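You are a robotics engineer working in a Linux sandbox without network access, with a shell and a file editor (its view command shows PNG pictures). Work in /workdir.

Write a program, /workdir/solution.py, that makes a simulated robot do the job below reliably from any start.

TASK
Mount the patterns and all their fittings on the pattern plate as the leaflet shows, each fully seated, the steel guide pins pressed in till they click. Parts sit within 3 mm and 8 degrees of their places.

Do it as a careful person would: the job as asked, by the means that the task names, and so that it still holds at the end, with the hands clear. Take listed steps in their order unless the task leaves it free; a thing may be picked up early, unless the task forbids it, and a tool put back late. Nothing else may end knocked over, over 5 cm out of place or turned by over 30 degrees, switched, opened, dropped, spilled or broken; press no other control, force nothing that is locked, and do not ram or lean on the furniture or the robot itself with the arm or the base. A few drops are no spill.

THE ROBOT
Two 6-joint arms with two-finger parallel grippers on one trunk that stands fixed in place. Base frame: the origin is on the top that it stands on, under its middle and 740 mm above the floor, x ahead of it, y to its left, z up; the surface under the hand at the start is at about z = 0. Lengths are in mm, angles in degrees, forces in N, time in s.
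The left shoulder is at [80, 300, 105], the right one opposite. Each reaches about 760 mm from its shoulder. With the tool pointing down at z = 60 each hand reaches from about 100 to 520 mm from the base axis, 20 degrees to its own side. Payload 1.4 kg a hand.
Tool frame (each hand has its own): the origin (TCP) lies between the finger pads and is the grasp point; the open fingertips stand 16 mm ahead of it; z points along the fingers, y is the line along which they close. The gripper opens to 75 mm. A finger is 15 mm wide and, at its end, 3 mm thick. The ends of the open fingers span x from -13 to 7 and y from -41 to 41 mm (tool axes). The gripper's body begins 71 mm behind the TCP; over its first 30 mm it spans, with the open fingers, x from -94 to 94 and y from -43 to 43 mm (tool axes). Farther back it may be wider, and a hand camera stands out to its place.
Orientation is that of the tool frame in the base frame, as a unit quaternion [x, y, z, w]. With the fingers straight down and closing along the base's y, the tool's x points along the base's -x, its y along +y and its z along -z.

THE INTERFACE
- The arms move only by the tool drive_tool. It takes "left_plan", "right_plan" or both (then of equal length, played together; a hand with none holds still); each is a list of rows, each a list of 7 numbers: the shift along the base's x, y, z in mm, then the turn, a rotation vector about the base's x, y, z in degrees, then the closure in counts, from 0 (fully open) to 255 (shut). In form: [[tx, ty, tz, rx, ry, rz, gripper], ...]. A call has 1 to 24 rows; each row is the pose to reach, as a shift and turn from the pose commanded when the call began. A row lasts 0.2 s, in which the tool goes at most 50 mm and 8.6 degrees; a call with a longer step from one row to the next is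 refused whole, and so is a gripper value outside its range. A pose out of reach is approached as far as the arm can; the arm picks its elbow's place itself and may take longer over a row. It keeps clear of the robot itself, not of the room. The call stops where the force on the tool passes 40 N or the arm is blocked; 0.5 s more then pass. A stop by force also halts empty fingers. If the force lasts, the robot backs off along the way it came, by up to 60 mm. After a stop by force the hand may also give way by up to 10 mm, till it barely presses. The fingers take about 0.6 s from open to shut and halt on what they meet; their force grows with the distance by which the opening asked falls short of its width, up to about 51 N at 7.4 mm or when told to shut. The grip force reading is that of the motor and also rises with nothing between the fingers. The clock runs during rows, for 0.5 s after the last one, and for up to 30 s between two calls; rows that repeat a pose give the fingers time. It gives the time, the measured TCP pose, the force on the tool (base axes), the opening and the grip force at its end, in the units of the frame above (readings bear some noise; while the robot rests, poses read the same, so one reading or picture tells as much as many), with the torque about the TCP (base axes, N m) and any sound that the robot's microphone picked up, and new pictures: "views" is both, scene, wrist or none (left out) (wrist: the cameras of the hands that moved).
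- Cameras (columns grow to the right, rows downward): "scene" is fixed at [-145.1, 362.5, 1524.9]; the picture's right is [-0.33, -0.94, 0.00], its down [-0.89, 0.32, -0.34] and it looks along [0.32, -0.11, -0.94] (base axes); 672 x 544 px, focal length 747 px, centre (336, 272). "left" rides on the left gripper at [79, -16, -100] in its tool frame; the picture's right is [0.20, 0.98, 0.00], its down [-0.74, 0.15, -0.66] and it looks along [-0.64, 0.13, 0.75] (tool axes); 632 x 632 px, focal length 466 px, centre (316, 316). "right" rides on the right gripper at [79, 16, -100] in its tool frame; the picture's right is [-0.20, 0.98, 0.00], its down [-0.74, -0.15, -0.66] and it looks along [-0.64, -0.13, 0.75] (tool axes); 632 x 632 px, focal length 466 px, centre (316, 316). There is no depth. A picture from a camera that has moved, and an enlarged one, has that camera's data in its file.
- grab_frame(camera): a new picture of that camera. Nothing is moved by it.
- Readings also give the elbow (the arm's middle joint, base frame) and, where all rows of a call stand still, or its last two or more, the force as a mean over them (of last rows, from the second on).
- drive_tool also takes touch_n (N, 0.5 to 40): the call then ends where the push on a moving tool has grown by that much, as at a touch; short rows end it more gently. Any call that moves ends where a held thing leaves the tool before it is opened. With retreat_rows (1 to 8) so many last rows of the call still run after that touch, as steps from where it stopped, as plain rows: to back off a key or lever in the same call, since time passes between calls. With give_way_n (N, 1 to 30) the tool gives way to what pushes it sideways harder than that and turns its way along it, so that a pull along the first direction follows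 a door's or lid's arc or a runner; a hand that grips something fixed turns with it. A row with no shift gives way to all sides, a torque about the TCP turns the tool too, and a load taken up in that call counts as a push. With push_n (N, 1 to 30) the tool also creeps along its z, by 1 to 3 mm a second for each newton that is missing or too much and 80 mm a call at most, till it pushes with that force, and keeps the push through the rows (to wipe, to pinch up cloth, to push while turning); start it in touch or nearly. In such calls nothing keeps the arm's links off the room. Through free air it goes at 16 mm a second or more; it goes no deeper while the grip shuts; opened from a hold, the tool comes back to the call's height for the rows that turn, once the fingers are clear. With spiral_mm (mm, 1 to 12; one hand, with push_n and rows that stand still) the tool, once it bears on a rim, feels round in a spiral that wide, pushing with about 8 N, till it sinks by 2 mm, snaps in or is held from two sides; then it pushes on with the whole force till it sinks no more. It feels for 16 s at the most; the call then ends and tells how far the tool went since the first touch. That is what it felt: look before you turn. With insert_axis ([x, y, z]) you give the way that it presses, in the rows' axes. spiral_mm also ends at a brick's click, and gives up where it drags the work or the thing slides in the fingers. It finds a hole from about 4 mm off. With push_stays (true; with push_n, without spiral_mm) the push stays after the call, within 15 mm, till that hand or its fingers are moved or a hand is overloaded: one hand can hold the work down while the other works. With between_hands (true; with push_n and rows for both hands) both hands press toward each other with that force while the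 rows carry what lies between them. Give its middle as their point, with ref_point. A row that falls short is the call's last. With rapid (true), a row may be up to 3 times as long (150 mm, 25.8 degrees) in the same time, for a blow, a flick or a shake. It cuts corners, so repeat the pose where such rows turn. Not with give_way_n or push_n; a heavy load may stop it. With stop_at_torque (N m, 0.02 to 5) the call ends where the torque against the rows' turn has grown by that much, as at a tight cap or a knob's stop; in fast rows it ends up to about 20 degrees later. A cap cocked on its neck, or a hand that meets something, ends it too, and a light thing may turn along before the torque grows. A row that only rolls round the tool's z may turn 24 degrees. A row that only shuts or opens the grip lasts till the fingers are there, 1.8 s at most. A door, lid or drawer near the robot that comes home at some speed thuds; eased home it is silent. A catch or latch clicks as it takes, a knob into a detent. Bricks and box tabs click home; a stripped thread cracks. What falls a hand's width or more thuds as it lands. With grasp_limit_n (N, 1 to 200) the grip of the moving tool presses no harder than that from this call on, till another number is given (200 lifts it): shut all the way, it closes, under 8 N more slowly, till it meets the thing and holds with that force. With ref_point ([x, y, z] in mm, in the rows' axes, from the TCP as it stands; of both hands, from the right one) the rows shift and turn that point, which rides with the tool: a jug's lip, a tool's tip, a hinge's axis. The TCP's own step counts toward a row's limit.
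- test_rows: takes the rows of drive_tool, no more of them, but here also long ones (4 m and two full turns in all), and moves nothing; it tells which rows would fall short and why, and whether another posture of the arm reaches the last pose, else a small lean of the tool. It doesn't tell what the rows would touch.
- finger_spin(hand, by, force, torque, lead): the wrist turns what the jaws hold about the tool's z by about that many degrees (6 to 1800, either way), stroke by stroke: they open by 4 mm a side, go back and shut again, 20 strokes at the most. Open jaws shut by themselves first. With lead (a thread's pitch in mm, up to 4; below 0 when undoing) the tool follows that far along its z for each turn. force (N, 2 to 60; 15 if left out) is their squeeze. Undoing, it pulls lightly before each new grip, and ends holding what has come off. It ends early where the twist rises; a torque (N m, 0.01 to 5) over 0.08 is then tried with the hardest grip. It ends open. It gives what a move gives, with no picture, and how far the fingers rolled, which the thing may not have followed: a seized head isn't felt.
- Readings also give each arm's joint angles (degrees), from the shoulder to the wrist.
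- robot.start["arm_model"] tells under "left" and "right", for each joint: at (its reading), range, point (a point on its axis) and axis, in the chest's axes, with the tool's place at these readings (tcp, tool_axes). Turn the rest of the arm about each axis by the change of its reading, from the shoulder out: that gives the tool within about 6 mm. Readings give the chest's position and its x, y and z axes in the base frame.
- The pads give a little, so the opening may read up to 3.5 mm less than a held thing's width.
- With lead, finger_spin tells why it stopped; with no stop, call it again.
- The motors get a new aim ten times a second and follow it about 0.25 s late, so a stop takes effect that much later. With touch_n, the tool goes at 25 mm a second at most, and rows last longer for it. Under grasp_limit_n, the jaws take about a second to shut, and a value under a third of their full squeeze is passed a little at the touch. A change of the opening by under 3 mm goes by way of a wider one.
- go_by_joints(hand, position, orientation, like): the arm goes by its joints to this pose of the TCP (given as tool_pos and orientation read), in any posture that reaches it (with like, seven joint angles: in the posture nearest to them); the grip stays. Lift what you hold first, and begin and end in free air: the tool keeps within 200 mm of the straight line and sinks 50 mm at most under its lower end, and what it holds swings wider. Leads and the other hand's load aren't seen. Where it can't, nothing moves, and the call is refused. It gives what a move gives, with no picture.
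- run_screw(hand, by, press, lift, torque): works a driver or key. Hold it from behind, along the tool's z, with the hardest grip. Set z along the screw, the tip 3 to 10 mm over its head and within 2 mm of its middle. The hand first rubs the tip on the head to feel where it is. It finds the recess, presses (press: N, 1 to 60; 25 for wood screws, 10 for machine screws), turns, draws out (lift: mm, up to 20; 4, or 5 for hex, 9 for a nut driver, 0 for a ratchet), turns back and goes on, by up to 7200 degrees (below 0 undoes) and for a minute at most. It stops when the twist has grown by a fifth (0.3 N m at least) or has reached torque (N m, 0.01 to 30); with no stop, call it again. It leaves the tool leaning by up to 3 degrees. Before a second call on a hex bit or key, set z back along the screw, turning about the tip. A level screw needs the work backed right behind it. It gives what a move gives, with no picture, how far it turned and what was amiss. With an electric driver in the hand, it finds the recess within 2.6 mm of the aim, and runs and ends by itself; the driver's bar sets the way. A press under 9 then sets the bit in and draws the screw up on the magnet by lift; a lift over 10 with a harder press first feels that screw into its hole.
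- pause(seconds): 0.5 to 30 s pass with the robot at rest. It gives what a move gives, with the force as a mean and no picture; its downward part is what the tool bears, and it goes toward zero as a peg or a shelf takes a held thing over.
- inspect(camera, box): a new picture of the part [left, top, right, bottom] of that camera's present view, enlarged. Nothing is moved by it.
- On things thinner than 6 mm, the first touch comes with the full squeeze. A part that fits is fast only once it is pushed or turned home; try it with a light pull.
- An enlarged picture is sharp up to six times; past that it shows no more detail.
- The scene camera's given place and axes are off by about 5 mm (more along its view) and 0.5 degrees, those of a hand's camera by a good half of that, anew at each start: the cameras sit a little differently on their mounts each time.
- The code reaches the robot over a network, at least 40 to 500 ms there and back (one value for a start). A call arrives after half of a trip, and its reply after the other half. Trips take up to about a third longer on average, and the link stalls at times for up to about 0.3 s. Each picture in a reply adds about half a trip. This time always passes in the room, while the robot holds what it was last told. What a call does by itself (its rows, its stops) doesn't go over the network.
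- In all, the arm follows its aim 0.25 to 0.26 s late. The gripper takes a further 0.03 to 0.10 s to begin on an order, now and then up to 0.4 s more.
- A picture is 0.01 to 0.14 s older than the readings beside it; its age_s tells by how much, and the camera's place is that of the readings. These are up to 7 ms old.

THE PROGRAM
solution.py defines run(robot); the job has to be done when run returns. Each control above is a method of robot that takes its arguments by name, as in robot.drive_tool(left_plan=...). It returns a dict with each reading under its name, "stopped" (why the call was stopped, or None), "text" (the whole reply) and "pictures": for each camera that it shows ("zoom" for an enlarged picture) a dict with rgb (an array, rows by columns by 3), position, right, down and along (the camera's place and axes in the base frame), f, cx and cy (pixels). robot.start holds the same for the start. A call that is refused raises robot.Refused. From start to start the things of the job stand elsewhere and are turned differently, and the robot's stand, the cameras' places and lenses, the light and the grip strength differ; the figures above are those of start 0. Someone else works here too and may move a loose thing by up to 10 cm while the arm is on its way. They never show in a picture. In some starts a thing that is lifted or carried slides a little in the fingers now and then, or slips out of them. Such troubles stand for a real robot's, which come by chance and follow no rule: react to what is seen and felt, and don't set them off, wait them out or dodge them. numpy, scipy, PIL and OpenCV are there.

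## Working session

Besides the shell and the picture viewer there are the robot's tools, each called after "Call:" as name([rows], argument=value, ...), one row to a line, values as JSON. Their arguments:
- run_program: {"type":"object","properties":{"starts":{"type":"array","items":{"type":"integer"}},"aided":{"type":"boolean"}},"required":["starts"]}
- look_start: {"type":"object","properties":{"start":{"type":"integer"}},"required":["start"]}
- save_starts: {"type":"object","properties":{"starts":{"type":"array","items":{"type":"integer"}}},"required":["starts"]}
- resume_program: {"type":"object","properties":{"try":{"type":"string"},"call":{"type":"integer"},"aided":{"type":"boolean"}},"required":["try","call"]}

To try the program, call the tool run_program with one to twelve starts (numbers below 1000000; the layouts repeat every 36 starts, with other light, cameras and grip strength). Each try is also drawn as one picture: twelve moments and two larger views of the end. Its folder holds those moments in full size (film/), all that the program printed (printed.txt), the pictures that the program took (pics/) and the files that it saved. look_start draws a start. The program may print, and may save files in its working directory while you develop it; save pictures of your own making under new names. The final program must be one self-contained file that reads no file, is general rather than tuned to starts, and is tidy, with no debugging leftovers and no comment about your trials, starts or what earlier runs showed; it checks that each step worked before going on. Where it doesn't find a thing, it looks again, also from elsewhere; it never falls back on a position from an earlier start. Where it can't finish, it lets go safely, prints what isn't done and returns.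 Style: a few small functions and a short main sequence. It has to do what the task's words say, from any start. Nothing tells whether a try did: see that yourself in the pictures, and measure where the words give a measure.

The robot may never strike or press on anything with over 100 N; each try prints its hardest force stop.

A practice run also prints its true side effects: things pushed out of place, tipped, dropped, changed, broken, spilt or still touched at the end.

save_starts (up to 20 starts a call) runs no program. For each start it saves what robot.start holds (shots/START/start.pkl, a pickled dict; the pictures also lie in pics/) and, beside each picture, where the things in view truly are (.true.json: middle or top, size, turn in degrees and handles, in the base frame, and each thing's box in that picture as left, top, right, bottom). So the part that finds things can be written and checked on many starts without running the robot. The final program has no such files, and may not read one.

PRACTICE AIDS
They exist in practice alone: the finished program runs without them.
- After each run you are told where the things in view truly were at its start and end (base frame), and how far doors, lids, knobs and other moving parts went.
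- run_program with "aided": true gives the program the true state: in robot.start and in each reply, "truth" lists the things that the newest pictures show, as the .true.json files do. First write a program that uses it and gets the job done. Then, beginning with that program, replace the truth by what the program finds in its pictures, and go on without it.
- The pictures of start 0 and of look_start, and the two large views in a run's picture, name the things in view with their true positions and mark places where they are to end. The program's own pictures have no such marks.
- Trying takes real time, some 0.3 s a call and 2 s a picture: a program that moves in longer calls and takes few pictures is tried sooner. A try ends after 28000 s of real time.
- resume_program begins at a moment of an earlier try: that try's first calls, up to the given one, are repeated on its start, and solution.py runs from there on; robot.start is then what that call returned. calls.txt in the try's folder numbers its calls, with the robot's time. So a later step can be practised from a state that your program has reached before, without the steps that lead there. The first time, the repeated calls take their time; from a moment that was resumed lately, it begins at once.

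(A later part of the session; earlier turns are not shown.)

```bash
cd /workdir; cat src/b_shapes.py src/c_vision.py
```

```text
# ------------------------------------------------------------------ shapes

PLATE_TOP, RECESS_FLOOR, PLAY, RACK_TOP = 20, 14, 0.85, 20
RING = rot(Z, np.arange(0, 360, 10))[:, :, X]


def circle(x, y, radius, z=0):
    return RING * radius + (x, y, z)


def hull(points):
    return cv2.convexHull(points[:, :2].astype(np.float32), returnPoints=False)[:, 0]


def box(x, y, length, width, corner=0.01):
    """The four corner circles of a rounded rectangle."""
    return [(x + i * (length / 2 - corner), y + j * (width / 2 - corner), corner) for i in (-1, 1) for j in (-1, 1)]


def border(circles, grow=0):
    """The convex outline round some circles, counter-clockwise."""
    points = np.vstack([circle(x, y, r + grow) for x, y, r in circles])
    return points[hull(points)]


def slab(circles, top, bottom=0, bevel=1):
    return np.vstack([border(circles, grow) + (0, 0, z) for grow, z in ((0, bottom), (0, top - bevel), (-bevel, top))])


def lathe(*profile):
    return np.vstack([circle(0, 0, r, z) for r, z in profile])


def arch(radius, width, bottom, top):
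    half = circle(0, 0, radius)[:19]
    side = np.vstack([np.c_[half[:, X], half[:, Z], half[:, Y] + top - radius], [(-radius, 0, bottom), (radius, 0, bottom)]])
    return np.vstack([side + (0, y, 0) for y in (-width / 2, width / 2)])


def pin(colour, radius, *profile):
    peg = profile[0][1]
    return Shape(colour, [lathe(*profile), lathe((radius - 1, 0), (radius, 1), (radius, peg))], None, 0, peg)


@dataclass
class Shape:
    colour: str
    solids: list  # convex point sets, the foot at z = 0
    hole: tuple = None  # x, z and radius of the mouth of its hole
    symmetry: int = 360  # the least turn after which it looks the same; 0 if it is round
    peg: float = 0  # the length of its peg, if it is a pin

    @cached_property
    def corners(self):
        points = np.vstack(self.solids)
        return points[ConvexHull(points).vertices]

    @cached_property
    def faces(self):
        """For each solid, the planes round it."""
        return [np.unique(ConvexHull(solid).equations.round(3), axis=0) for solid in self.solids]

    @cached_property
    def centre(self):
        return (self.corners.min(0) + self.corners.max(0)) / 2

    @cached_property
    def probes(self):
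        """Its corners, and points round its foot."""
        foot = self.corners[hull(self.corners[:, :2])] * (1, 1, 0)
        return np.vstack([self.corners[::3], between(foot, *along(foot, 6))[:0 if self.peg else None]])

    @cached_property
    def stances(self):
        """Its poses at rest on a level, with its centre over the origin: upright, and for a pin lying."""
        turns = [np.eye(3)]
        if self.peg:
            (shoulder, low), (tip, high) = self.solids[0][[0, len(RING)]][:, [X, Z]]
            turns.append(rot(Y, 90 + np.degrees(np.arctan2(shoulder - tip, high - low))))
        return [pose(np.append(-(R @ self.centre)[:2], -(self.corners @ R[Z]).min()), R) for R in turns]


SHAPES = {
    "sprue base": Shape("yellow", [slab([(0, 0, 23)], 25)], (0, 25, 7), 0),
    "runner bar": Shape("yellow", [slab(box(-8.5, 0, 124, 18, 1.2), 20, 0, 1.5), slab([(53.5, 0, 17)], 23)], (53.5, 23, 7)),
    "gate block": Shape("yellow", [slab(box(0, 0, 18, 26, 1.2), 18)], None, 180),
    "flange pattern": Shape("red", [slab([(0, 0, 26), (37, 0, 11), (-37, 0, 11)], 18), slab([(0, 0, 19)], 34, 18),
                                    slab([(37, 0, 7.3)], 21, 18), slab([(-37, 0, 7.3)], 21, 18)], (0, 34, 7), 180),
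    "wheel pattern": Shape("red", [slab([(0, 0, 28)], 28, 0, 2), slab([(0, 0, 14)], 31, 27)], (0, 31, 7), 0),
    "bearing pattern": Shape("red", [slab(box(0, 0, 92, 36, 1.2), 16), arch(24, 29.6, 16, 50),
                                     slab([(36.6, 0, 7)], 20, 16), slab([(-36.6, 0, 7)], 20, 16)], None, 180),
    "lever pattern": Shape("red", [slab([(-22.5, 0, 22), (32.5, 0, 12)], 18), slab([(-22.5, 0, 17)], 31, 18),
                                   slab([(32.5, 0, 8.4)], 24.5, 18)], (-22.5, 31, 7)),
    "core print": pin("black", 6.2, (11.5, 11), (10.5, 30), (9.5, 31)),
    "sprue pin": pin("green", 6.2, (13.5, 11), (10.5, 80), (9.5, 81)),
    "riser pin": pin("blue", 6.2, (15, 11), (13.5, 53), (11, 59), (6, 61.5), (1, 62)),
    "guide pin": pin("steel", 5, (8, 12), (8, 52), (4, 64)),
    "bush": Shape("black", [slab([(0, 0, 14)], 14.5)], (0, 14.5, 5.7), 0),
    "plate": Shape("white", [slab(box(0, 0, 380, 220), PLATE_TOP, 0, 0)]),
    "rack": Shape("wood", [slab(box(0, 0, 253, 122), RACK_TOP, 0, 0)], None, 180),
    "leaflet": Shape("white", [np.array([(147 * s, y, 263 * s) for s in (k / 20, (k + 1) / 20) for y in (-210, 210)])
                               for k in range(20)] + [slab(box(95, 0, 190, 420), 3, 0, 0)]),
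}
RACK_HOLES = [(x, y, RACK_TOP) for x in (-97.5, -32.5, 32.5, 97.5) for y in (-32.5, 32.5)]
BUSHES = [(163, 83), (-163, -83)]

# Where the parts of leaflet steps 2 to 4 lie on the plate: x, y and turn.
RECESSES = [
    ("runner bar", 94.5, 0, 0), ("runner bar", -94.5, 0, 180), ("sprue base", 0, 0, 0),
    ("flange pattern", -78, 62, 0), ("wheel pattern", 78, 64, 0),
    ("bearing pattern", -78, -55, 0), ("lever pattern", 100.5, -58.5, 0),
    *[("gate block", x, y, 0) for x in (-78, 78) for y in (-22.8, 22.8)],
]
WANTED = Counter(kind for kind, *_ in RECESSES) + Counter({"core print": 3, "sprue pin": 1, "riser pin": 2, "guide pin": 2})


def along(polygon, step):
    """Evenly spaced places on a closed polygon: for each, its side and how far along it lies."""
    lengths = norm(np.roll(polygon, -1, 0) - polygon, axis=1) + 1e-9
    ends = np.cumsum(lengths)
    places = np.arange(step / 2, ends[-1], step)
    side = np.searchsorted(ends, places)
    return side, 1 - (ends[side] - places) / lengths[side]


def between(polygon, side, share):
    return polygon[side] + (np.roll(polygon, -1, 0) - polygon)[side] * share[:, None]


def normals(polygon):
    """Outward normals of the sides of a counter-clockwise polygon."""
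    d = (np.roll(polygon, -1, 0) - polygon)[:, :2]
    return np.c_[d[:, Y], -d[:, X]] / (norm(d, axis=1, keepdims=True) + 1e-9)


def outside(polygon, points):
    """About how far the points lie outside a convex polygon; negative inside."""
    n = normals(polygon)
    return (points[:, :2] @ n.T - (n * polygon[:, :2]).sum(1)).max(1)


def recess_edge():
    """Points round the blue recess in the plate's top, and their outward directions."""
    feet = [apply(flat(x, y, 0, turn), solid[solid[:, Z] == 0])
            for kind, x, y, turn in RECESSES for solid in SHAPES[kind].solids]
    outlines = [border([(x, y, PLAY) for x, y, _ in foot]) for foot in feet if len(foot)]
    points, outward = [], []
    for outline in outlines:
        side, share = along(outline, 3)
        p = between(outline, side, share)
        free = np.all([outside(other, p) > 2 for other in outlines if other is not outline], 0)
        points.append(p[free] + (0, 0, PLATE_TOP))
        outward.append(normals(outline)[side][free])
    return np.vstack(points), np.pad(np.vstack(outward), ((0, 0), (0, 1)))


RECESS_EDGE, RECESS_OUTWARD = recess_edge()


@dataclass(eq=False)
class Thing:
    kind: str
    pose: np.ndarray
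    floor: float = -10  # what lies below this height is sunk into something
    score: float = 0

    @property
    def shape(self):
        return SHAPES[self.kind]

    @property
    def solids(self):
        return [apply(self.pose, solid) for solid in self.shape.solids]

    @property
    def middle(self):
        return apply(self.pose, [self.shape.centre])[0]

    @property
    def corners(self):
        return apply(self.pose, self.shape.corners)


def block(xs, ys, z):
    return [(x, y, z) for x in xs for y in ys]


def gripper_solids(opening):
    """The fingers and the body of a gripper in its tool frame, as pairs of rectangles."""
    cuts = [(16, -9, 3), (-12, -32, 8), (-59, -90, 25)]
    fingers = [[block((back, 5), (side * opening / 2, side * (opening / 2 + thick)), z) for z, back, thick in pair]
               for side in (-1, 1) for pair in (cuts[:2], cuts[1:])]
    half = max(45, opening / 2 + 32)
    return np.array(fingers + [[block((-100, 6), (-half, half), z) for z in (-59, -95)]], float)


# ------------------------------------------------------------------ vision


def tint(rgb, colour):
    """How strongly pixels show a colour: about 0 for the table, 1 or more for a part."""
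    r, g, b = np.moveaxis(np.log(rgb + 8), -1, 0)
    if colour == "red":
        return (r - g - 0.3) / 0.6
    if colour == "yellow":
        return (g - b - 0.3) / 0.7
    if colour == "blue":
        return (b - r + 0.1) / 0.5
    if colour == "green":
        return (g - r + 0.1) / 0.7
    if colour == "black":
        return -r
    if colour == "wood":
        return 2 * r - b
    return g + (b - r)


class View:
    """A picture with the true pose of its camera."""

    def __init__(self, picture, camera):
        self.rgb = cv2.GaussianBlur(picture["rgb"].astype(np.float32), (0, 0), 0.7)
        self.focal, self.centre = picture["f"], np.array([picture["cx"], picture["cy"]]) - 0.5
        self.camera = camera
        self.open = np.ones(self.rgb.shape[:2], np.uint8)

    def local(self, points):
        return (points - self.camera[:3, 3]) @ self.camera[:3, :3]

    def pixels(self, local):
        return self.centre + self.focal * local[..., :2] / np.maximum(local[..., 2:], 5)

    def project(self, points):
        return self.pixels(self.local(points))

    def ground(self, uv, z):
        """Where the rays of these pixels meet the level z."""
        rays = np.insert((np.asarray(uv) - self.centre) / self.focal, 2, 1, -1) @ self.camera[:3, :3].T
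        return self.camera[:3, 3] + rays * (z - self.camera[Z, 3]) / np.minimum(rays[..., 2:], -1e-3)

    def paint(self, image, solids, value, margin=0):
        for solid in solids:
            local = self.local(solid.reshape(-1, 3))
            ahead, behind = local[local[:, Z] > 20], local[local[:, Z] <= 20, None]
            if len(ahead):
                cut = ahead + (behind - ahead) * (20 - ahead[:, Z:]) / (behind - ahead)[..., Z:]
                uv = self.pixels(np.vstack([ahead, *cut])).clip(-8000, 8000)
                corners = np.round(uv[hull(uv)] * 4).astype(np.int32)
                cv2.fillConvexPoly(image, corners, value, shift=2)
                if margin:
                    cv2.polylines(image, [corners], True, value, 2 * margin, shift=2)
        return image


def read(image, uv, smooth=cv2.INTER_NEAREST):
    """The image's values at these pixels; 0 beyond its edge."""
    flat_uv = uv.reshape(-1, uv.shape[-2], 2).astype(np.float32)
    return cv2.remap(image, flat_uv, None, smooth).reshape(uv.shape[:-1] + image.shape[2:])


@dataclass
class Edges:
    points: np.ndarray  # in the thing's own frame
    outward: np.ndarray  # in the picture
    coloured: np.ndarray  # whether the thing's colour ends there


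def part_edges(view, thing):
    """A thing's silhouette and its bore, without the rims of tops that are seen so flat that they mirror."""
    shape, eye = thing.shape, (inv(thing.pose) @ view.camera)[:3, 3]
    curves = shape.solids + ([circle(shape.hole[0], 0, shape.hole[2], shape.hole[1] - 0.5)] if shape.hole else [])
    pixels = [view.project(apply(thing.pose, curve)) for curve in curves]
    orders = [hull(uv) for uv in pixels]
    polygons = [uv[order] for uv, order in zip(pixels, orders)]
    rows = []
    for k, polygon in enumerate(polygons):
        side, share = along(polygon, np.clip(np.ptp(polygon, axis=0).max() / 30, 1.5, 4))
        solid = k < len(shape.solids)
        free = np.ones(len(side), bool)
        for j in range(len(shape.solids) * solid):
            free &= (j == k) | (outside(polygons[j], between(polygon, side, share)) > 1)
        coloured = solid and shape.colour != "steel" and (k == 0 or shape.hole is not None or shape.symmetry > 0)
        points = between(curves[k][orders[k]], side, share)
        steepness = (eye - points)[:, Z] / norm(eye - points, axis=1)
        free &= (abs(steepness - 0.22) > 0.22) | (points[:, Z] < curves[k][:, Z].max() - 1.6)
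        rows.append(np.c_[points, normals(polygon)[side], np.full(len(side), coloured)][free])
    rows = np.vstack(rows)
    rows = rows[apply(thing.pose, rows[:, :3])[:, Z] > thing.floor]
    return Edges(rows[:, :3], rows[:, 3:5], rows[:, 5] > 0)


def plate_edges(view, plate):
    """The recess and the rim of the plate's top."""
    rim = border(box(0, 0, 380, 220))
    side, share = along(rim, 6)
    points = np.vstack([RECESS_EDGE, between(rim, side, share) + (0, 0, PLATE_TOP)])
    outward = np.vstack([RECESS_OUTWARD, np.pad(normals(rim)[side], ((0, 0), (0, 1)))])
    tangent = view.project(apply(plate.pose, points + outward @ rot(Z, 90))) - view.project(apply(plate.pose, points))
    tangent /= norm(tangent, axis=1, keepdims=True) + 1e-9
    return Edges(points, np.c_[tangent[:, Y], -tangent[:, X]], np.arange(len(points)) < len(RECESS_EDGE))


def edge_offsets(view, uv, edges, colour, reach):
    """How far outward the picture's edge lies from each pixel, and whether there is one."""
    steps = np.arange(-reach - 3, reach + 3.1, 0.5)
    profile = read(view.rgb, uv[:, None] + edges.outward[:, None] * steps[:, None], cv2.INTER_LINEAR)
    light = (profile + 30) ** 2.3
    slope = 43 * norm(np.gradient(light, axis=1), axis=2) / light.mean((1, 2))[:, None]
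    shade = tint(profile, colour)
    ends = np.clip((np.roll(shade, 5, 1) - np.roll(shade, -5, 1)) / 0.4, 0, 1)
    peak = (slope >= np.roll(slope, 1, 1)) & (slope >= np.roll(slope, -1, 1)) & (abs(steps) <= reach)
    worth = peak * np.minimum(slope, 4) * np.where(edges.coloured[:, None], ends, 1)
    best = (worth * np.exp(-(steps / reach) ** 2)).argmax(1).clip(1, len(steps) - 2)
    before, at, after = (slope[np.arange(len(uv)), best + k] for k in (-1, 0, 1))
    offset = steps[best] + 0.5 * np.clip((before - after) / (2 * (before - 2 * at + after) - 1e-6), -1, 1)
    return offset, worth[np.arange(len(uv)), best] > 1


def unhidden(view, thing, others):
    """A map of where a thing's outline is hidden (0), has its own colour behind it (1), or stands out (2)."""
    others, mask = [t for t in others if t is not thing], 2 * view.open
    view.paint(mask, [solid for t in others if t.shape.colour == thing.shape.colour for solid in t.solids], 1)
    points = np.vstack([view.camera[:3, 3], np.maximum(thing.corners, (-np.inf, -np.inf, thing.floor))])
    for other in others:
        local = np.insert(apply(inv(other.pose), points), 3, 1, 1)
        view.paint(mask, [solid for solid, faces in zip(other.solids, other.shape.faces) if (local @ faces.T).min(0).max() < -2], 0)
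    return cv2.erode(mask * view.open, np.ones((5, 5)), borderValue=0)


def edge_pulls(view, thing, visible, reach, axes):
    """For each visible point of a thing's outline: how a move of the thing shifts it, and where the edge lies."""
    edges = (plate_edges if thing.kind == "plate" else part_edges)(view, thing)
    points = apply(thing.pose, edges.points)
    if not len(points):
        return np.zeros((0, 10))
    uv, local = view.project(points), view.local(points)
    sight = read(visible, uv)
    edges.coloured &= sight == 2
    offset, found = edge_offsets(view, uv, edges, "blue" if thing.kind == "plate" else thing.shape.colour, reach)
    counted = edges.coloured | (thing.shape.colour == "steel")
    pull = np.c_[edges.outward, -(edges.outward * local[:, :2]).sum(1) / local[:, Z]] * view.focal / local[:, 2:]
    pull = pull @ view.camera[:3, :3].T @ axes[:3, :3]
    rows = np.c_[pull, np.radians(np.cross(apply(inv(axes), points), pull)), offset, found & (counted | (reach < 6)),
                 counted, np.maximum(1, 0.5 * view.focal / local[:, Z])]
    return rows[(sight > 0) & (local[:, Z] > 30)]


@dataclass
class Fit:
    move: np.ndarray
    count: int  # points of the outline that lie on an edge in the picture
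    misses: int  # points that should do so, but don't
    spread: np.ndarray  # covariance of shift and turn

    @property
    def share(self):
        return self.count / max(self.count + self.misses, 1)


def fit(view, things, sigma, reach, axes=None, others=()):
    """The move that puts the outlines of some things, together, onto the edges in the picture.

    sigma tells how far they may be off, as shift and turn in the frame `axes`.
    """
    axes = pose(things[0].middle) if axes is None else axes
    masks = [unhidden(view, thing, others) for thing in things]
    prior, moved, move = np.diag(1 / np.square(sigma, dtype=float)), np.zeros(6), np.eye(4)
    for reach in [*np.geomspace(reach, 2, 2 + int(np.log2(reach))), 2]:
        rows = np.vstack([edge_pulls(view, replace(t, pose=move @ t.pose), m, reach, axes) for t, m in zip(things, masks)])
        if len(rows) < 8:
            return Fit(np.eye(4), 0, 0, inv(prior))
        J, (offset, found, counted, tolerance) = rows[:, :6], rows[:, 6:].T
        step = np.zeros(6)
        for scale in np.maximum(reach / np.array([1, 2, 3, 4, 4]), 0.6):
            weight = found / (1 + ((offset - J @ step) / scale) ** 2) ** 2 / (2 * scale) ** 2
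            information = J.T @ (J * weight[:, None]) + prior
            step = np.linalg.solve(information, J.T @ (weight * offset) - prior @ moved)
        moved += step
        move = axes @ twist(moved) @ inv(axes)
    on_edge = found * (abs(offset - J @ step) < tolerance)
    return Fit(move, int(on_edge @ counted), int((1 - on_edge) @ counted), inv(information))


def best_fit(view, thing, starts, sigma, reach, axes=None, others=()):
    """The best of the fits of a thing that begin with one of some moves; of like ones the first."""
    others, fits = [t for t in others if t is not thing], []
    for start in starts:
        found = fit(view, [replace(thing, pose=start @ thing.pose)], sigma, reach, axes, others)
        fits.append(replace(found, move=found.move @ start))
    return fits[np.argmax([f.share * min(f.count / 40, 1) - 0.03 * (k > 0) for k, f in enumerate(fits)])]


def along_sight(view, thing, distances):
    """Shifts that bring a thing nearer to the camera."""
    ray = view.camera[:3, 3] - thing.middle
    return pose(np.outer(distances, ray / norm(ray)))


def contrast(view, image, poses, inner, outer):
    """For each pose, by how much the image is higher at the inner points than at the outer ones."""
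    scores = []
    for chunk in np.array_split(poses, 1 + len(poses) // 2000):
        within, beyond = (view.project(apply(chunk, points)) for points in (inner, outer))
        steps = (read(image, within) - read(image, beyond)).clip(-0.6, 0.6)
        scores.append((steps * read(view.open, within) * read(view.open, beyond)).mean(1))
    return np.concatenate(scores)


def recess_match(view, poses):
    blue = cv2.GaussianBlur(tint(view.rgb, "blue").clip(0, 1), (0, 0), 2)
    return contrast(view, blue, poses, *((RECESS_EDGE + RECESS_OUTWARD * d)[::4] for d in (-5, 6)))


def leaflet_match(view, poses):
    slope = pose(R=rot(Y, -60.8))
    sheet = border(box(150, 0, 300, 420))
    side, share = along(sheet, 30)
    edge, outward = between(sheet, side, share), np.pad(normals(sheet)[side], ((0, 0), (0, 1)))
    return contrast(view, tint(view.rgb, "white"), poses, *(apply(slope, edge + outward * d) for d in (-9, 9)))


def grid(*ranges):
    """All combinations of values from the ranges, each given as first, last and step."""
    return np.stack(np.meshgrid(*[np.arange(a, b + step / 2, step) for a, b, step in ranges]), -1).reshape(-1, len(ranges))


def best_place(view, kind, match, guesses):
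    """The thing at the best of some guesses (x, y, turn), refined."""
    for finer in (np.zeros((1, 3)), grid((-14, 14, 2), (-14, 14, 2), (-4, 4, 1))):
        guesses = guesses + finer
        poses = pose(np.insert(guesses[:, :2], 2, 0, 1), rot(Z, guesses[:, 2]))
        scores = match(view, poses)
        guesses = guesses[[scores.argmax()]]
    return Thing(kind, poses[scores.argmax()], score=scores.max())


def find_plate(view):
    """The plate's rough pose, sought round the blue in the picture."""
    places = np.insert(grid((150, 620, 8), (-600, 600, 8)), 2, PLATE_TOP, 1)
    blue = read(tint(view.rgb, "blue") * view.open, view.project(places))
    places = places[np.argsort(-blue)[:500], :2]
    return best_place(view, "plate", recess_match, np.array([(x, y, yaw) for x, y in places for yaw in range(0, 360, 5)]))


def find_leaflet(view):
    return best_place(view, "leaflet", leaflet_match, grid((450, 750, 12), (-600, 600, 12), (-24, 24, 4)))


def find_table(view):
    """How far the wooden top reaches: lowest and highest x and y."""
    xs, ys = np.arange(-400, 1300, 10), np.arange(-1400, 1400, 10)
    uv = view.project(np.stack(np.broadcast_arrays(xs[:, None], ys, 0), -1))
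    chroma = np.diff(np.log(read(view.rgb, uv) + 8), axis=2)
    near = chroma[(xs > 0) & (xs < 500)][:, abs(ys) < 400].reshape(-1, 2)
    wood = norm(chroma - np.median(near[near.sum(1) < -0.25], 0), axis=2) < 0.11
    wood = cv2.morphologyEx(wood.astype(np.uint8), cv2.MORPH_OPEN, np.ones((3, 3)))
    spans = [values[wood.sum(axis) > 18] for values, axis in ((xs, 1), (ys, 0))]
    return np.array([max(np.split(span, 1 + np.flatnonzero(np.diff(span) > 250)), key=len)[[0, -1]] for span in spans]).T
```

```bash
cd /workdir; ls dev runs; cat dev/plansim.py dev/plan24.py dev/lib.py dev/ed.py; cat dev/mkplanlive.py dev/run1.py dev/main.py dev/tap.py
```

```text
dev:
__pycache__
cache.py
cal2.py
calfit.py
cover.py
d.sh
det.py
det2.py
ed.py
exp1.py
exp2.py
fing.py
fits.py
gview.py
kin.py
lag.py
lag2.py
lag3.py
lib.py
main.py
mkplanlive.py
pics.py
plan24.py
planlive.py
plansim.py
plate0.py
probe.py
probe2.py
probe_fit.py
probe_fit2.py
probe_fit3.py
probe_fit4.py
probe_fit5.py
probe_fit6.py
rec.py
rect.py
run1.py
run2.py
shape.py
shape2.py
src_ctx5
t1.py
tap.py
x1.py
x2.py
x3.py
zooms.py

runs:
002_start0
004_start0
005_start0
006_start0
007_start0
008_start7
009_start7
010_start0
011_start0
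011_start3
011_start7
012_start0
012_start10
012_start21
012_start22
012_start3
012_start4
012_start6
012_start7
013_start0
013_start10
013_start21
013_start22
013_start3
013_start4
013_start6
014_start0
015_start0
016_start0
017_start0
018_start0
019_start0
020_start0
021_start0
022_start0
023_start0
024_start0
025_start0
026_start0
027_start0
028_start0
029_start0
030_start0
031_start0
032_start1
032_start10
032_start2
032_start3
032_start4
032_start5
032_start6
032_start7
033_start6
034_start7
035_start8
036_start8
exec(open('/workdir/dev/lib.py').read())
def steps(b):
    P=b.plate.pose; holders={}
    for kind,x,y,turn in RECESSES: yield kind,P@flat(x,y,RECESS_FLOOR,turn)
    for pin,hs in (("core print",("flange pattern","wheel pattern","lever pattern")),("sprue pin",("sprue base",)),("riser pin",("runner bar",)),("guide pin",("bush",))):
        for h in [t for t in b.mounted if t.kind in hs]: yield pin,h.pose@flat(h.shape.hole[0],0,h.shape.hole[1]-SHAPES[pin].peg)
ASK=[0]
def _mf(s,way,spare): ASK[0]+=1; return fold(way).max()+spare<174
Arm.may_fold=_mf
def simulate(b):
    for a in b.arms: b.choose_rest(a,(70,35,0))
    b.unseen=[]
    for kind,goal in steps(b):
        c=[t for t in b.things if t.kind==kind and t not in b.mounted]
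        if not c: print('  none',kind); b.mounted.append(Thing(kind,goal)); b.things.append(b.mounted[-1]); continue
        t=min(c,key=lambda t:norm(t.middle-goal[:3,3])); t0=time.time(); out=f'  {kind:16s}{t.middle.round()}'+(' LYING' if t.pose[2,2]<.5 else '')
        for hop in range(4):
            m=plan(b,t,goal)
            if m.cost==np.inf: out+=' FAIL'; break
            tilt=lambda T:round(np.degrees(np.arccos(min(1,-T[2,2])))*(1 if T[2,0]<0 else -1))
            G=grasps(kind); m.width=G.widths[m.grasp]; ask='ASKEW'*int(G.askew[m.grasp]); m.grasp=G.holds[m.grasp]
            out+=f' | {ask}{m.arm.name[0]} c{m.cost:.1f} w{m.width:.0f} t{tilt(t.pose@m.grasp)}/{tilt(m.target@m.grasp)}'+('' if m.final else f' via {m.target[:2,3].round()}')
            q=m.arm.joints(np.array([t.pose@m.grasp,m.target@m.grasp]),-20); lw=m.arm.leeway(q); out+=f' fold{(188-lw[:,6]).round()} el{q[:,2].round()}'+' !!'*int(lw[:,6].min()<25 or q[:,2].min()<40 or m.cost>14)
            t.pose=m.target
            if m.final: break
        t.pose=goal; b.mounted.append(t); print(out,' %.1fs'%(time.time()-t0),'ask',ASK[0]); ASK[0]=0
if __name__=='__main__':
  for s in map(int,sys.argv[1:]):
    L=load(f'013_start{s}'); b=Bench(Fake(L)); e,P=pickle.load(open(f'runs/013_start{s}/cal.pkl','rb'))
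    for a,x in zip(b.arms,e): a.errors=x
    b.things=[Thing(*x) for x in pickle.load(open(f'runs/013_start{s}/things.pkl','rb'))]; b.plate=plate=b.things[0]
    b.mounted=[plate] + [Thing("bush", plate.pose @ flat(x, y, PLATE_TOP), PLATE_TOP) for x, y in BUSHES]; b.things+=b.mounted[1:]
    print('==',s,plate.pose[:2,3]); simulate(b)
__name__='x'; exec(open('/workdir/dev/plansim.py').read())
class R: pass
for s in map(int,sys.argv[1:]):
    r=R(); r.start=pickle.load(open(f'shots/{s}/start.pkl','rb')); b=Bench(r); T=truth_of(s)
    plate=find_plate(b.overview(r.start))
    if plate.score<.2: (x0,y0),(x1,y1)=b.table; plate=Thing('plate',flat(x0+420,(y0+y1)/2,0,-90))
    b.plate=plate; b.mounted=[plate] + [Thing("bush", plate.pose @ flat(x, y, PLATE_TOP), PLATE_TOP) for x, y in BUSHES]; b.things=list(b.mounted)
    for t in T:
        k='rack' if 'rack' in t['name'] else t['name']
        if k not in WANTED and k!='rack': continue
        sh=SHAPES[k]; lying=t.get('tilt',0)>45
        b.things.append(Thing(k,flat(*t['centre'][:2],0 if lying else t['foot_top_z'][0],t['yaw'])@sh.stances[lying]))
    print('==',s,plate.pose[:2,3],round(plate.score,2)); simulate(b)
import glob,pickle,sys,time,os,json
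for f in sorted(glob.glob('/workdir/src/*.py')): exec(compile(open(f).read(),f,'exec'))
np.set_printoptions(precision=2,suppress=True,linewidth=200)
def cam_of(p):
    U,_,V=np.linalg.svd(np.array([p['right'],p['down'],p['along']]).T); return pose(p['position'],U@V)
def show(view,things=(),gamma=.7,col=(0,255,255),s=1):
    im=(255*(view.rgb/255).clip(0,1)**gamma).astype(np.uint8); im[view.open==0]//=2
    im=cv2.resize(im,None,fx=s,fy=s,interpolation=cv2.INTER_CUBIC)
    for t in things:
        e=(plate_edges if t.kind=='plate' else part_edges)(view,t)
        for q in view.project(apply(t.pose,e.points)):
            if abs(q).max()<3000: cv2.circle(im,(int(((q[0]+.5)*s-.5)*8),int(((q[1]+.5)*s-.5)*8)),6,col,-1,cv2.LINE_AA,3)
    return im
def sheet(ims,cols=3,out='/workdir/v/a.png',scale=1):
    ims=[cv2.resize(i,None,fx=scale,fy=scale,interpolation=cv2.INTER_AREA) for i in ims]
    h=max(i.shape[0] for i in ims); w=max(i.shape[1] for i in ims)
    ims=[np.pad(i,((0,h-i.shape[0]),(0,w-i.shape[1]),(0,0))) for i in ims]; ims+=[ims[0]*0]*(-len(ims)%cols)
    cv2.imwrite(out,np.vstack([np.hstack(ims[i:i+cols]) for i in range(0,len(ims),cols)])[...,::-1])
def load(run):
    out=[]; f=open(glob.glob(f'/workdir/runs/{run}')[0]+'/log.pkl','rb')
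    try:
        while True: out.append(pickle.load(f))
    except Exception: return out
def pic(p): return {**p,'rgb':cv2.imdecode(p['rgb'],cv2.IMREAD_COLOR)} if p['rgb'].ndim<3 else p
class Fake:
    Refused=Exception
    def __init__(s,L): s.start=dict(L[0][3]); s.start['pictures']={k:pic(p) for k,p in s.start['pictures'].items()}
def views_of(L,b,errors=True):
    """yield (n, view) for hand pictures, replaying the readings"""
    for n,name,kw,rep in L[1:]:
        if 'left_tool_pos' in rep:
            for a in b.arms: a.note(rep)
        if name=='grab_frame' and kw['camera']!='scene':
            a=b.arms[kw['camera']=='right']; p=pic(rep['pictures'][kw['camera']])
            class R: grab_frame=staticmethod(lambda camera:{'pictures':{camera:p}})
            a.robot=R; v=b.look(a); v.n=n; yield v
def scene_of(L,k=-1):
    p=pic([r['pictures']['scene'] for _,_,_,r in L if 'scene' in r['pictures']][k]); return View(p,cam_of(p))
def survey_of(run):
    L=load(run); b=Bench(Fake(L)); e,P=pickle.load(open(f'/workdir/runs/{run}/cal.pkl','rb'))
    for a,x in zip(b.arms,e): a.errors=x
    b.plate=Thing('plate',P); return b,list(views_of(L,b))
def truth_of(s):
    out={}
    for f in glob.glob(f'/workdir/shots/{s}/pics/*.true.json'):
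        for t in json.load(open(f))['things']: out[t['name'],tuple(t['centre'])]=t
    return list(out.values())
def fits_of(run):
    L={n:rep for n,_,_,rep in load(run)}; f=open(glob.glob(f'/workdir/runs/{run}')[0]+'/fits.pkl','rb')
    while True:
        try: d=pickle.load(f)
        except Exception: return
        n=d['n']
        while not L[n]['pictures']: n-=1
        d['view']=View(pic(next(iter(L[n]['pictures'].values()))),d['camera']); d['view'].open=cv2.imdecode(d['open'],0)
        T=[Thing(*t) for t in d['all']]; d['things']=[T[i] for i in d['things']]; d['others']=[T[i] for i in d['others']]
        yield d
def overlay(d,move=None,s=1,zoom=None):
    move=d['move'] if move is None else move; v=d['view']; T=[replace(t,pose=move@t.pose) for t in d['things']]
    im=show(v,T,s=s)
    if zoom:
        c=v.project(d['axes'][None,:3,3] if d['axes'] is not None else T[0].middle[None])[0].clip(zoom,632-zoom).astype(int)
        im=im[(c[1]-zoom)*s:(c[1]+zoom)*s,(c[0]-zoom)*s:(c[0]+zoom)*s].copy()
    cv2.putText(im,f"{d['n']} {d['who']} {d['share']:.2f}",(3,16),0,.6,(255,255,0),2); return im
def bench_of(path):
    g=dict(globals()); src=open('/workdir/dev/main.py').read(); exec(src[src.index('def restore'):src.index('def begin')],g)
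    return g['restore'](None,pickle.load(open('/workdir/runs/'+path,'rb')))
def view_file(b,arm,path):
    p=json.load(open(path+'.json')); p['rgb']=cv2.imread(path+'.png')[...,::-1]
    class R: grab_frame=staticmethod(lambda camera:{'pictures':{camera:p}})
    arm.robot=R; return b.look(arm)
def sub(f,a,b):
    f='/workdir/src/'+f; s=open(f).read(); assert s.count(a)==1,(f,a,s.count(a)); open(f,'w').write(s.replace(a,b))
def cut(f,a,b,new):
    f='/workdir/src/'+f; s=open(f).read(); i=s.index(a); j=s.index(b,i+1) if b else len(s); open(f,'w').write(s[:i]+new+s[j:])
__name__='x'; exec(open('/workdir/dev/plansim.py').read())
import base64
class R: pass
data={}
for s in map(int,sys.argv[1:]):
    r=R(); r.start=pickle.load(open(f'shots/{s}/start.pkl','rb')); b=Bench(r); T=truth_of(s)
    plate=find_plate(b.overview(r.start))
    if plate.score<.2: (x0,y0),(x1,y1)=b.table; plate=Thing('plate',flat(x0+420,(y0+y1)/2,0,-90))
    th=[]
    for t in T:
        k='rack' if 'rack' in t['name'] else t['name']
        if k not in WANTED and k!='rack': continue
        sh=SHAPES[k]; lying=t.get('tilt',0)>45
        th.append((k,flat(*t['centre'][:2],0 if lying else t['foot_top_z'][0],t['yaw'])@sh.stances[lying]))
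    data[s]=(plate.pose,b.table,b.leaflet.pose,th)
src=open('dev/plansim.py').read(); src=src[src.index('def steps'):src.index("if __name__")]
src=src.replace("def _mf(s,way,spare): ASK[0]+=1; return fold(way).max()+spare<174","_m0=Arm.may_fold\ndef _mf(s,way,spare): r=_m0(s,way,spare); ASK[0]+=1+1000*r; return r")
open('dev/planlive.py','w').write("import pickle,base64,time,builtins\n_f=open('out.txt','w')\ndef print(*a): builtins.print(*a,file=_f,flush=True)\n"+src+f"DATA=pickle.loads(base64.b64decode({base64.b64encode(pickle.dumps(data))!r}))\n"+'''
def run(robot):
    b = Bench(robot); np.set_printoptions(precision=1, suppress=True)
    for s,(P,b.table,b.leaflet.pose,th) in DATA.items():
        b.plate=plate=Thing('plate',P); b.mounted=[plate] + [Thing("bush", plate.pose @ flat(x, y, PLATE_TOP), PLATE_TOP) for x, y in BUSHES]; b.things=b.mounted+[Thing(*t) for t in th]
        print('==',s,P[:2,3]); simulate(b)
''')
def run(robot):
    b, k0 = begin(robot)
    for again in range(2):
        for k, (kind, holder, goal) in enumerate(seats(b)):
            if not filled(b, kind, goal):
                if not any(a.held for a in b.arms): snapshot(b, k)
                if k >= LAST: return
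                fit_part(b, kind, holder, goal)
                if not filled(b, kind, goal) and STOP: return finish(b)
        finish(b)
        snapshot(b, 19)
        inspect_work(b)
        lacking = WANTED - Counter(thing.kind for thing in b.mounted)
        if not lacking: break
    finish(b)
    import time
    print("DONE", dict(lacking), "cpu", round(time.process_time()))
LAST, STOP = 19, True

RESUME = None
def snapshot(b, k):
    import pickle
    r = b.robot; b.robot = None
    for a in b.arms: a.robot = None; a.reply = {x: y for x, y in a.reply.items() if x != 'pictures'}
    import io
    class P(pickle.Pickler):
        def reducer_override(s, o):
            return NotImplemented
        def persistent_id(s, o):
            return o.__name__ if isinstance(o, type) and o.__name__ in ('Bench', 'Arm', 'Thing', 'Sighting') else None
    import copyreg
    def plain(o): return dict(o.__dict__)
    T = list(dict.fromkeys(b.things + b.mounted))
    d = dict(k=k, arms=[{x: y for x, y in a.__dict__.items() if x not in ('lens', 'held', 'robot')} for a in b.arms], things=[plain(t) for t in T],
             mounted=[T.index(t) for t in b.mounted], table=b.table, leaflet=plain(b.leaflet), lens=[{**a.lens, 'rgb': a.lens['rgb'].shape} for a in b.arms])
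    pickle.dump(d, open(f'snap_{r.n}.pkl', 'wb'))
    b.robot = r
    for a in b.arms: a.robot = r
def restore(robot, d):
    b = Bench.__new__(Bench); b.robot = robot; b.arms = []
    for x, lens in zip(d['arms'], d['lens']):
        a = Arm.__new__(Arm); a.__dict__.update(x); a.robot = robot; a.held = None; a.taken = np.eye(4); a.proof = 0; a.shunned = []; a.low[2] = 24; a.lens = {**lens, 'rgb': np.zeros(lens['rgb'], np.uint8)}; b.arms.append(a)
    b.things = [Thing(**t) for t in d['things']]; b.mounted = [b.things[i] for i in d['mounted']]; b.plate = b.mounted[0]
    b.table, b.leaflet, b.unseen, b.sightings = d['table'], Thing(**d['leaflet']), [], []
    b.last_seen = {}
    return b
def begin(robot):
    import pickle, base64, time
    np.set_printoptions(precision=1, suppress=True, linewidth=200)
    robot = Tap(robot)
    if RESUME:
        d = pickle.loads(base64.b64decode(RESUME[1])); robot.n = RESUME[0]
        return restore(robot, d), d['k']
    b = Bench(robot); survey(b); print('survey', robot.n, round(time.process_time()), b.missing(), [(t.kind, round(float(t.score), 2)) for t in b.loose() if t.score < .7])
    return b, 0
import builtins
_dbg = open('dbg.txt', 'w')
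def print(*a, **k):
    builtins.print(*a, file=_dbg, flush=True)
    if not str(a[0]).startswith(' '): builtins.print(*a)
_fit, _fits = fit, open('fits.pkl', 'wb')
def fit(view, things, sigma, reach, axes=None, others=()):
    import pickle, sys
    found = _fit(view, things, sigma, reach, axes, others)
    who = sys._getframe(1).f_code.co_name
    if who == 'best_fit': return found
    if hasattr(view, 'arm') and who not in ('sight_plate', '<listcomp>', 'confirm'):
        T = list(dict.fromkeys(list(things) + list(others)))
        pickle.dump(dict(n=view.arm.robot.n, who=who, camera=view.camera, open=cv2.imencode('.png', view.open)[1], all=[(t.kind, t.pose, t.floor) for t in T],
                         things=[T.index(t) for t in things], others=[T.index(t) for t in others], sigma=sigma, reach=reach, axes=axes, move=found.move, share=found.share), _fits); _fits.flush()
    return found
_best = best_fit
def best_fit(view, thing, starts, sigma, reach, axes=None, others=()):
    import pickle, sys
    found = _best(view, thing, starts, sigma, reach, axes, others)
    if hasattr(view, 'arm'):
        T = list(dict.fromkeys([thing] + list(others)))
        pickle.dump(dict(n=view.arm.robot.n, who=sys._getframe(1).f_code.co_name, camera=view.camera, open=cv2.imencode('.png', view.open)[1], all=[(t.kind, t.pose, t.floor) for t in T],
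                         things=[0], others=[T.index(t) for t in others], sigma=sigma, reach=reach, axes=axes, move=found.move, share=found.share), _fits); _fits.flush()
    return found


class Tap:
    """dev only: logs calls and replies"""
    def __init__(s, robot):
        s.r = robot; s.start = robot.start; s.Refused = robot.Refused; s.n = 0; s.last = robot.start
        s.f = open('log.pkl', 'wb'); s.dump('start', {}, robot.start)
    def dump(s, name, kw, r):
        import pickle
        r = dict(r); r['pictures'] = {k: {**p, 'rgb': cv2.imencode('.png', p['rgb'])[1]} for k, p in (r.get('pictures') or {}).items()}
        pickle.dump((s.n, name, kw, r), s.f); s.f.flush()
    def __getattr__(s, name):
        def call(**kw):
            s.n += 1
            r = getattr(s.r, name)(**kw); s.dump(name, kw, r)
            if r.get('stopped'): print('   [stopped]', s.n, r['stopped'])
            return r
        return call
```

```bash
cd /workdir; cat dev/probe2.py dev/probe_fit5.py dev/probe_fit6.py; ls -la runs/03[345]*; cat runs/036_start8/out.txt | grep '==\|FAIL\|!!'
```

```text
def run(robot):
    import pickle, re
    b = Bench(robot); out = []
    for arm in b.arms:
        arm.follow(arm.q + (TUCKED - arm.q) * (0, 0.5, 0.5, 0.5, 0, 0))
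    def test(arm, q, elbows):
        top = np.array([*q[:2], elbows[0], *q[3:]]); mid = np.array([*q[:2], 90, *q[3:]])
        path = np.vstack([arm.aim + (mid - arm.aim) * np.linspace(0, 1, 6)[1:, None], (mid + top) / 2, [[*q[:2], e, *q[3:]] for e in elbows]])
        plan = np.c_[gap(links(arm.aim)[3], links(path)[3]), np.zeros(len(path))]
        t = robot.test_rows(**{arm.name + '_plan': plan.tolist()})['text']
        m = re.search(r'\(row (\d+): ([^;]*);', t)
        return (int(m[1]) - 7, m[2]) if m else (None, '')
    for arm in b.arms:
        arm.follow(np.array([arm.side * 10, -5, 90, 60, 0, 0.]))
        for k in range(300 if arm.side > 0 else 60):
            while True:
                q = RANDOM.uniform((0, -60, 140, 15, -80, -114), (0, 45, 140, 85, 80, 114)); q[0] = arm.side * 10
                T = links(q)[3]
                if T[Z, Z] < -0.4 and -30 < T[Z, 3] < 140: break
            E = np.linspace(104, 172, 18)
            i, why = test(arm, q, E)
            if i is not None and i > 0:
                E = np.linspace(E[i - 1], E[i], 11); j, why2 = test(arm, q, E)
                q[2] = E[j] if j is not None and j >= 0 else E[-1]
            elif i is None: q[2] = 172
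            else: q[2] = 0
            out.append((arm.side, q, why))
    pickle.dump(out, open('probe.pkl', 'wb'))
exec(open('/workdir/dev/lib.py').read())
out=pickle.load(open('runs/035_start8/probe.pkl','rb')); np.set_printoptions(precision=1)
print(Counter((w,q[2]==0) for s,q,w in out))
D=np.array([(s,*q) for s,q,w in out if 'body' in w and q[2]>0]); s,q=D[:,0],D[:,1:]
fold=q[:,2]+.42*q[:,3]+9*np.cos(np.radians(q[:,5])); print(len(D),np.percentile(fold,[0,5,25,50,75,95,100]))
up,fo,wr,T=links(q); U=inv(up)@T
pts=dict(tcp=(0,0,0),tip=(0,0,16),cam=None,body=(-44,0,-80),motor=(-44,0,-150))
cv=np.full((900,1500,3),255,np.uint8)
for k,(nm,p) in enumerate(dict(cam=None,tcp=(0,0,0),body=(-44,0,-80)).items()):
    for row,F in enumerate((U,pose(R=rot(Z,-q[:,0]))@T)):
        P=np.array([apply(t,[p if p else (79,-16*x,-100)])[0] for t,x in zip(F,s)])
        for p3,sw in zip(P,q[:,4]):
            a=(p3[0],p3[2]) if row==0 else (np.hypot(p3[0],p3[1]),p3[2]-100)
            col=(int(min(255,abs(p3[1])*2.5)),0,int(255-min(255,abs(p3[1])*2.5)))
            cv2.circle(cv,(int(500*k+120+a[0]*1.2),int(450*row+260-a[1]*1.2)),3,col,-1)
        cv2.line(cv,(500*k+120,450*row+20),(500*k+120,450*row+430),(0,0,0)); cv2.line(cv,(500*k,450*row+260),(500*k+480,450*row+260),(0,0,0)); cv2.putText(cv,nm,(500*k+10,450*row+20),0,.6,(0,0,0))
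cv2.imwrite('v/a.png',cv)
exec(open('/workdir/dev/probe_fit5.py').read().split('cv=np')[0])
Q=q.copy(); Q[:,0]=0; Q[:,2]-=.2
up,fo,wr,T=links(Q); S=np.c_[0*s+1,s,0*s+1]
def seg(P,A,B):
    d=B-A; t=(((P-A[:,None])*d[:,None]).sum(-1)/((d*d).sum(-1)[:,None]+1e-9)).clip(0,1); return norm(P-A[:,None]-t[...,None]*d[:,None],axis=-1)
def at(F,p): return np.einsum('nij,nj->ni',F[:,:3,:3],np.broadcast_to(p,(len(F),3)))+F[:,:3,3]
names='cam body1 body2 body3 motor tip wrist'.split()
def model(x):
    P=np.stack([at(T,x[0:3]*S),at(T,x[4:7]),at(T,x[4:7]*(1,-1,1)),at(T,(x[8],0,x[9])),at(T,(-44,0,x[11])),at(T,(x[13],0,x[14])),at(wr,(0,0,x[16]))],1)
    r=x[[3,7,7,10,12,15,17]]; O=0*P[:,0]
    sh=seg(P,O+(x[18],-x[19],105),O+(x[18],x[19],105))-r-45
    ua=seg(P,up[:,:3,3],fo[:,:3,3])-r-x[20]
    ft=seg(P,O,O+(0,0,x[21]))-r-x[22]
    return np.concatenate([sh,ua,ft],1)
x0=np.array([88,-18,-114,35, -10,35,-80,25, -90,-80,25, -130,45, -5,-10,20, 40,50, 20,20,30,60,45.])
res=lambda x:np.r_[model(x).min(1),(x-x0)*.03]
best=min((least_squares(res,x0+RANDOM.normal(0,10,len(x0))*(k>0),loss='soft_l1',f_scale=3) for k in range(40)),key=lambda r:r.cost); x=best.x; print(best.cost,x)
M=model(x); print(np.percentile(M.min(1),[0,1,5,25,50,75,95,99,100])); print(Counter((['sh','ua','ft'][k//7],names[k%7]) for k in M.argmin(1)))
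for i in np.argsort(-abs(M.min(1)))[:12]: print(D[i],M[i].min().round(1),M[i].argmin())
runs/033_start6:
total 1680
drwxr-xr-x  4 agent agent   4096 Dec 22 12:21 .
drwxr-xr-x 58 agent agent   4096 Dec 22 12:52 ..
-rw-r--r--  1 agent agent  11339 Jan  1  1970 calls.txt
drwxr-xr-x  2 agent agent   4096 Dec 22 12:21 film
-rw-r--r--  1 agent agent 924554 Jan  1  1970 film.png
drwxr-xr-x  2 agent agent   4096 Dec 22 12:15 pics
-rw-r--r--  1 agent agent   1344 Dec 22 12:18 printed.txt
-rw-r--r--  1 agent agent 676715 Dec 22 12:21 probe.pkl
-rw-r--r--  1 agent agent  80874 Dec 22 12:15 solution.py

runs/034_start7:
total 5008
drwxr-xr-x  4 agent agent    4096 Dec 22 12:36 .
drwxr-xr-x 58 agent agent    4096 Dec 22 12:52 ..
-rw-r--r--  1 agent agent    6154 Jan  1  1970 calls.txt
-rw-r--r--  1 agent agent    4701 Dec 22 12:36 dbg.txt
drwxr-xr-x  2 agent agent    4096 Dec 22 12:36 film
-rw-r--r--  1 agent agent 1134141 Jan  1  1970 film.png
-rw-r--r--  1 agent agent       0 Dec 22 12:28 fits.pkl
-rw-r--r--  1 agent agent 3843459 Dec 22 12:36 log.pkl
drwxr-xr-x  2 agent agent    4096 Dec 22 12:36 pics
-rw-r--r--  1 agent agent    4701 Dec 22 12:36 printed.txt
-rw-r--r--  1 agent agent  103316 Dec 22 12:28 solution.py

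runs/035_start8:
total 1112
drwxr-xr-x  4 agent agent   4096 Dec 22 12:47 .
drwxr-xr-x 58 agent agent   4096 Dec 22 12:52 ..
-rw-r--r--  1 agent agent  14877 Jan  1  1970 calls.txt
drwxr-xr-x  2 agent agent   4096 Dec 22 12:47 film
-rw-r--r--  1 agent agent 975089 Jan  1  1970 film.png
drwxr-xr-x  2 agent agent   4096 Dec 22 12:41 pics
-rw-r--r--  1 agent agent      0 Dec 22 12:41 printed.txt
-rw-r--r--  1 agent agent  42764 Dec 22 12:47 probe.pkl
-rw-r--r--  1 agent agent  81771 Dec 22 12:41 solution.py
== 1 [358. -74.]
  runner bar      [514. 128.  12.] | l c14.1 w18 t20/20 via [419. 408.] fold[ 90. 118.] el[59. 93.] !! | l c5.7 w18 t30/30 fold[120.  84.] el[95. 55.]  2.7s ask 0
  gate block      [ 196. -346.    9.] | r c11.0 w26 t-10/-10 via [164. -15.] fold[168. 136.] el[135. 106.] !! | l c1.8 w18 t10/10 fold[136. 104.] el[109.  72.]  11.1s ask 4016
  core print      [ 173. -416.   16.] | r c2.3 w22 t-20/-20 fold[163.  98.] el[129.  74.] !!  26.3s ask 37060
== 4 [350. 195.]
  flange pattern  [169. 414.  17.] | l c0.7 w38 t-10/-10 fold[165. 126.] el[129.  99.] !!  26.5s ask 28060
  gate block      [ 148. -186.    9.] | r c14.4 w26 t-20/-20 via [264. -88.] fold[170. 142.] el[138. 118.] !! | l c2.6 w18 t20/20 fold[104. 133.] el[ 76. 109.]  12.8s ask 2012
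  core print      [ 201. -219.   11.] LYING | r c11.7 w22 t43/-50 fold[174. 106.] el[151.  91.] !!  8.0s ask 4009
== 6 [350. -95.]
  sprue pin       [ 551. -509.   12.] LYING FAIL  2.3s ask 0
== 7 [350. 328.]
  runner bar      [504. 718.  12.] | l c17.2 w34 t45/45 via [298. 622.] fold[ 65. 130.] el[ 43. 116.] !! | l c0.3 w18 t-10/-10 fold[115. 138.] el[ 89. 118.]  2.2s ask 0
  gate block      [155. 239.   9.] | r c16.3 w18 t45/45 via [303. -25.] fold[ 89. 146.] el[ 66. 137.] !! | l c1.8 w18 t10/10 fold[113. 136.] el[ 86. 107.]  14.1s ask 15
== 8 [350.   2.]
  runner bar      [188. 395.  12.] | l c8.7 w34 t20/20 fold[167.  80.] el[143.  45.] !!  5.7s ask 5009
  gate block      [ 189. -399.    9.] | r c3.8 w18 t0/0 fold[169. 125.] el[143.  92.] !!  7.1s ask 8017
  riser pin       [ 141. -312.   31.] FAIL  7.2s ask 10
== 10 [354. 230.]
  runner bar      [603. 680.  12.] | ASKEWl c27.5 w18 t45/45 via [199. 639.] fold[ 63. 122.] el[41. 97.] !! | l c0.0 w18 t0/0 fold[123. 139.] el[100. 116.]  1.3s ask 0
  gate block      [197. 270.   9.] | r c15.6 w26 t40/40 via [153. 105.] fold[ 88. 135.] el[ 69. 124.] !! | l c2.6 w18 t0/0 fold[158. 144.] el[129. 111.]  15.6s ask 4023
  core print      [148. 264.  16.] FAIL  20.7s ask 38
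== 11 [350. 150.]
  gate block      [ 139. -223.    9.] | ASKEWl c20.7 w18 t45/45 fold[ 97. 138.] el[ 77. 125.] !!  9.0s ask 15
== 12 [344. -90.]
  runner bar      [182. 380.  12.] | l c17.0 w34 t-10/-10 via [453. 257.] fold[168. 110.] el[135.  84.] !! | l c6.0 w18 t30/30 fold[120.  81.] el[97. 52.]  26.3s ask 10060
  riser pin       [ 159. -324.   31.] FAIL  16.5s ask 3039
== 13 [346. 220.]
  gate block      [ 134. -252.    9.] FAIL  4.2s ask 5
== 14 [356. 128.]
  flange pattern  [144. 178.  17.] | l c2.0 w38 t0/0 fold[171. 119.] el[140.  86.] !!  19.7s ask 18060
  riser pin       [ 132. -144.   31.] | r c1.1 w28 t10/10 fold[165. 112.] el[139.  77.] !!  19.7s ask 53060
== 15 [356. 218.]
  gate block      [ 646. -110.    9.] | ASKEWr c16.5 w18 t45/45 fold[57. 88.] el[29. 64.] !!  2.1s ask 0
== 20 [246. 104.]
  flange pattern  [166. 450.  17.] | l c0.3 w38 t0/0 fold[164. 143.] el[132. 113.] !!  19.8s ask 58065
  bearing pattern [-34. 212.  25.] FAIL  8.0s ask 7016
  gate block      [445. -72.   9.] | l c14.0 w18 t20/20 via [363. 369.] fold[ 81. 147.] el[ 47. 125.] !! | l c2.6 w18 t0/0 fold[135. 160.] el[103. 129.]  2.3s ask 0
  riser pin       [ -19. -259.   31.] FAIL  22.0s ask 55073
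== 22 [ 348. -184.]
  sprue base      [ 676. -531.   12.] | r c8.7 w46 t45/45 fold[ 60. 154.] el[ 37. 140.] !!  0.3s ask 0
  gate block      [ 188. -385.    9.] | r c9.5 w18 t-10/-10 via [ 263. -521.] fold[171. 137.] el[142. 108.] !! | r c1.8 w18 t10/10 fold[141. 126.] el[116.  97.]  6.9s ask 5016
  core print      [ 118. -227.   16.] FAIL  14.6s ask 31
```

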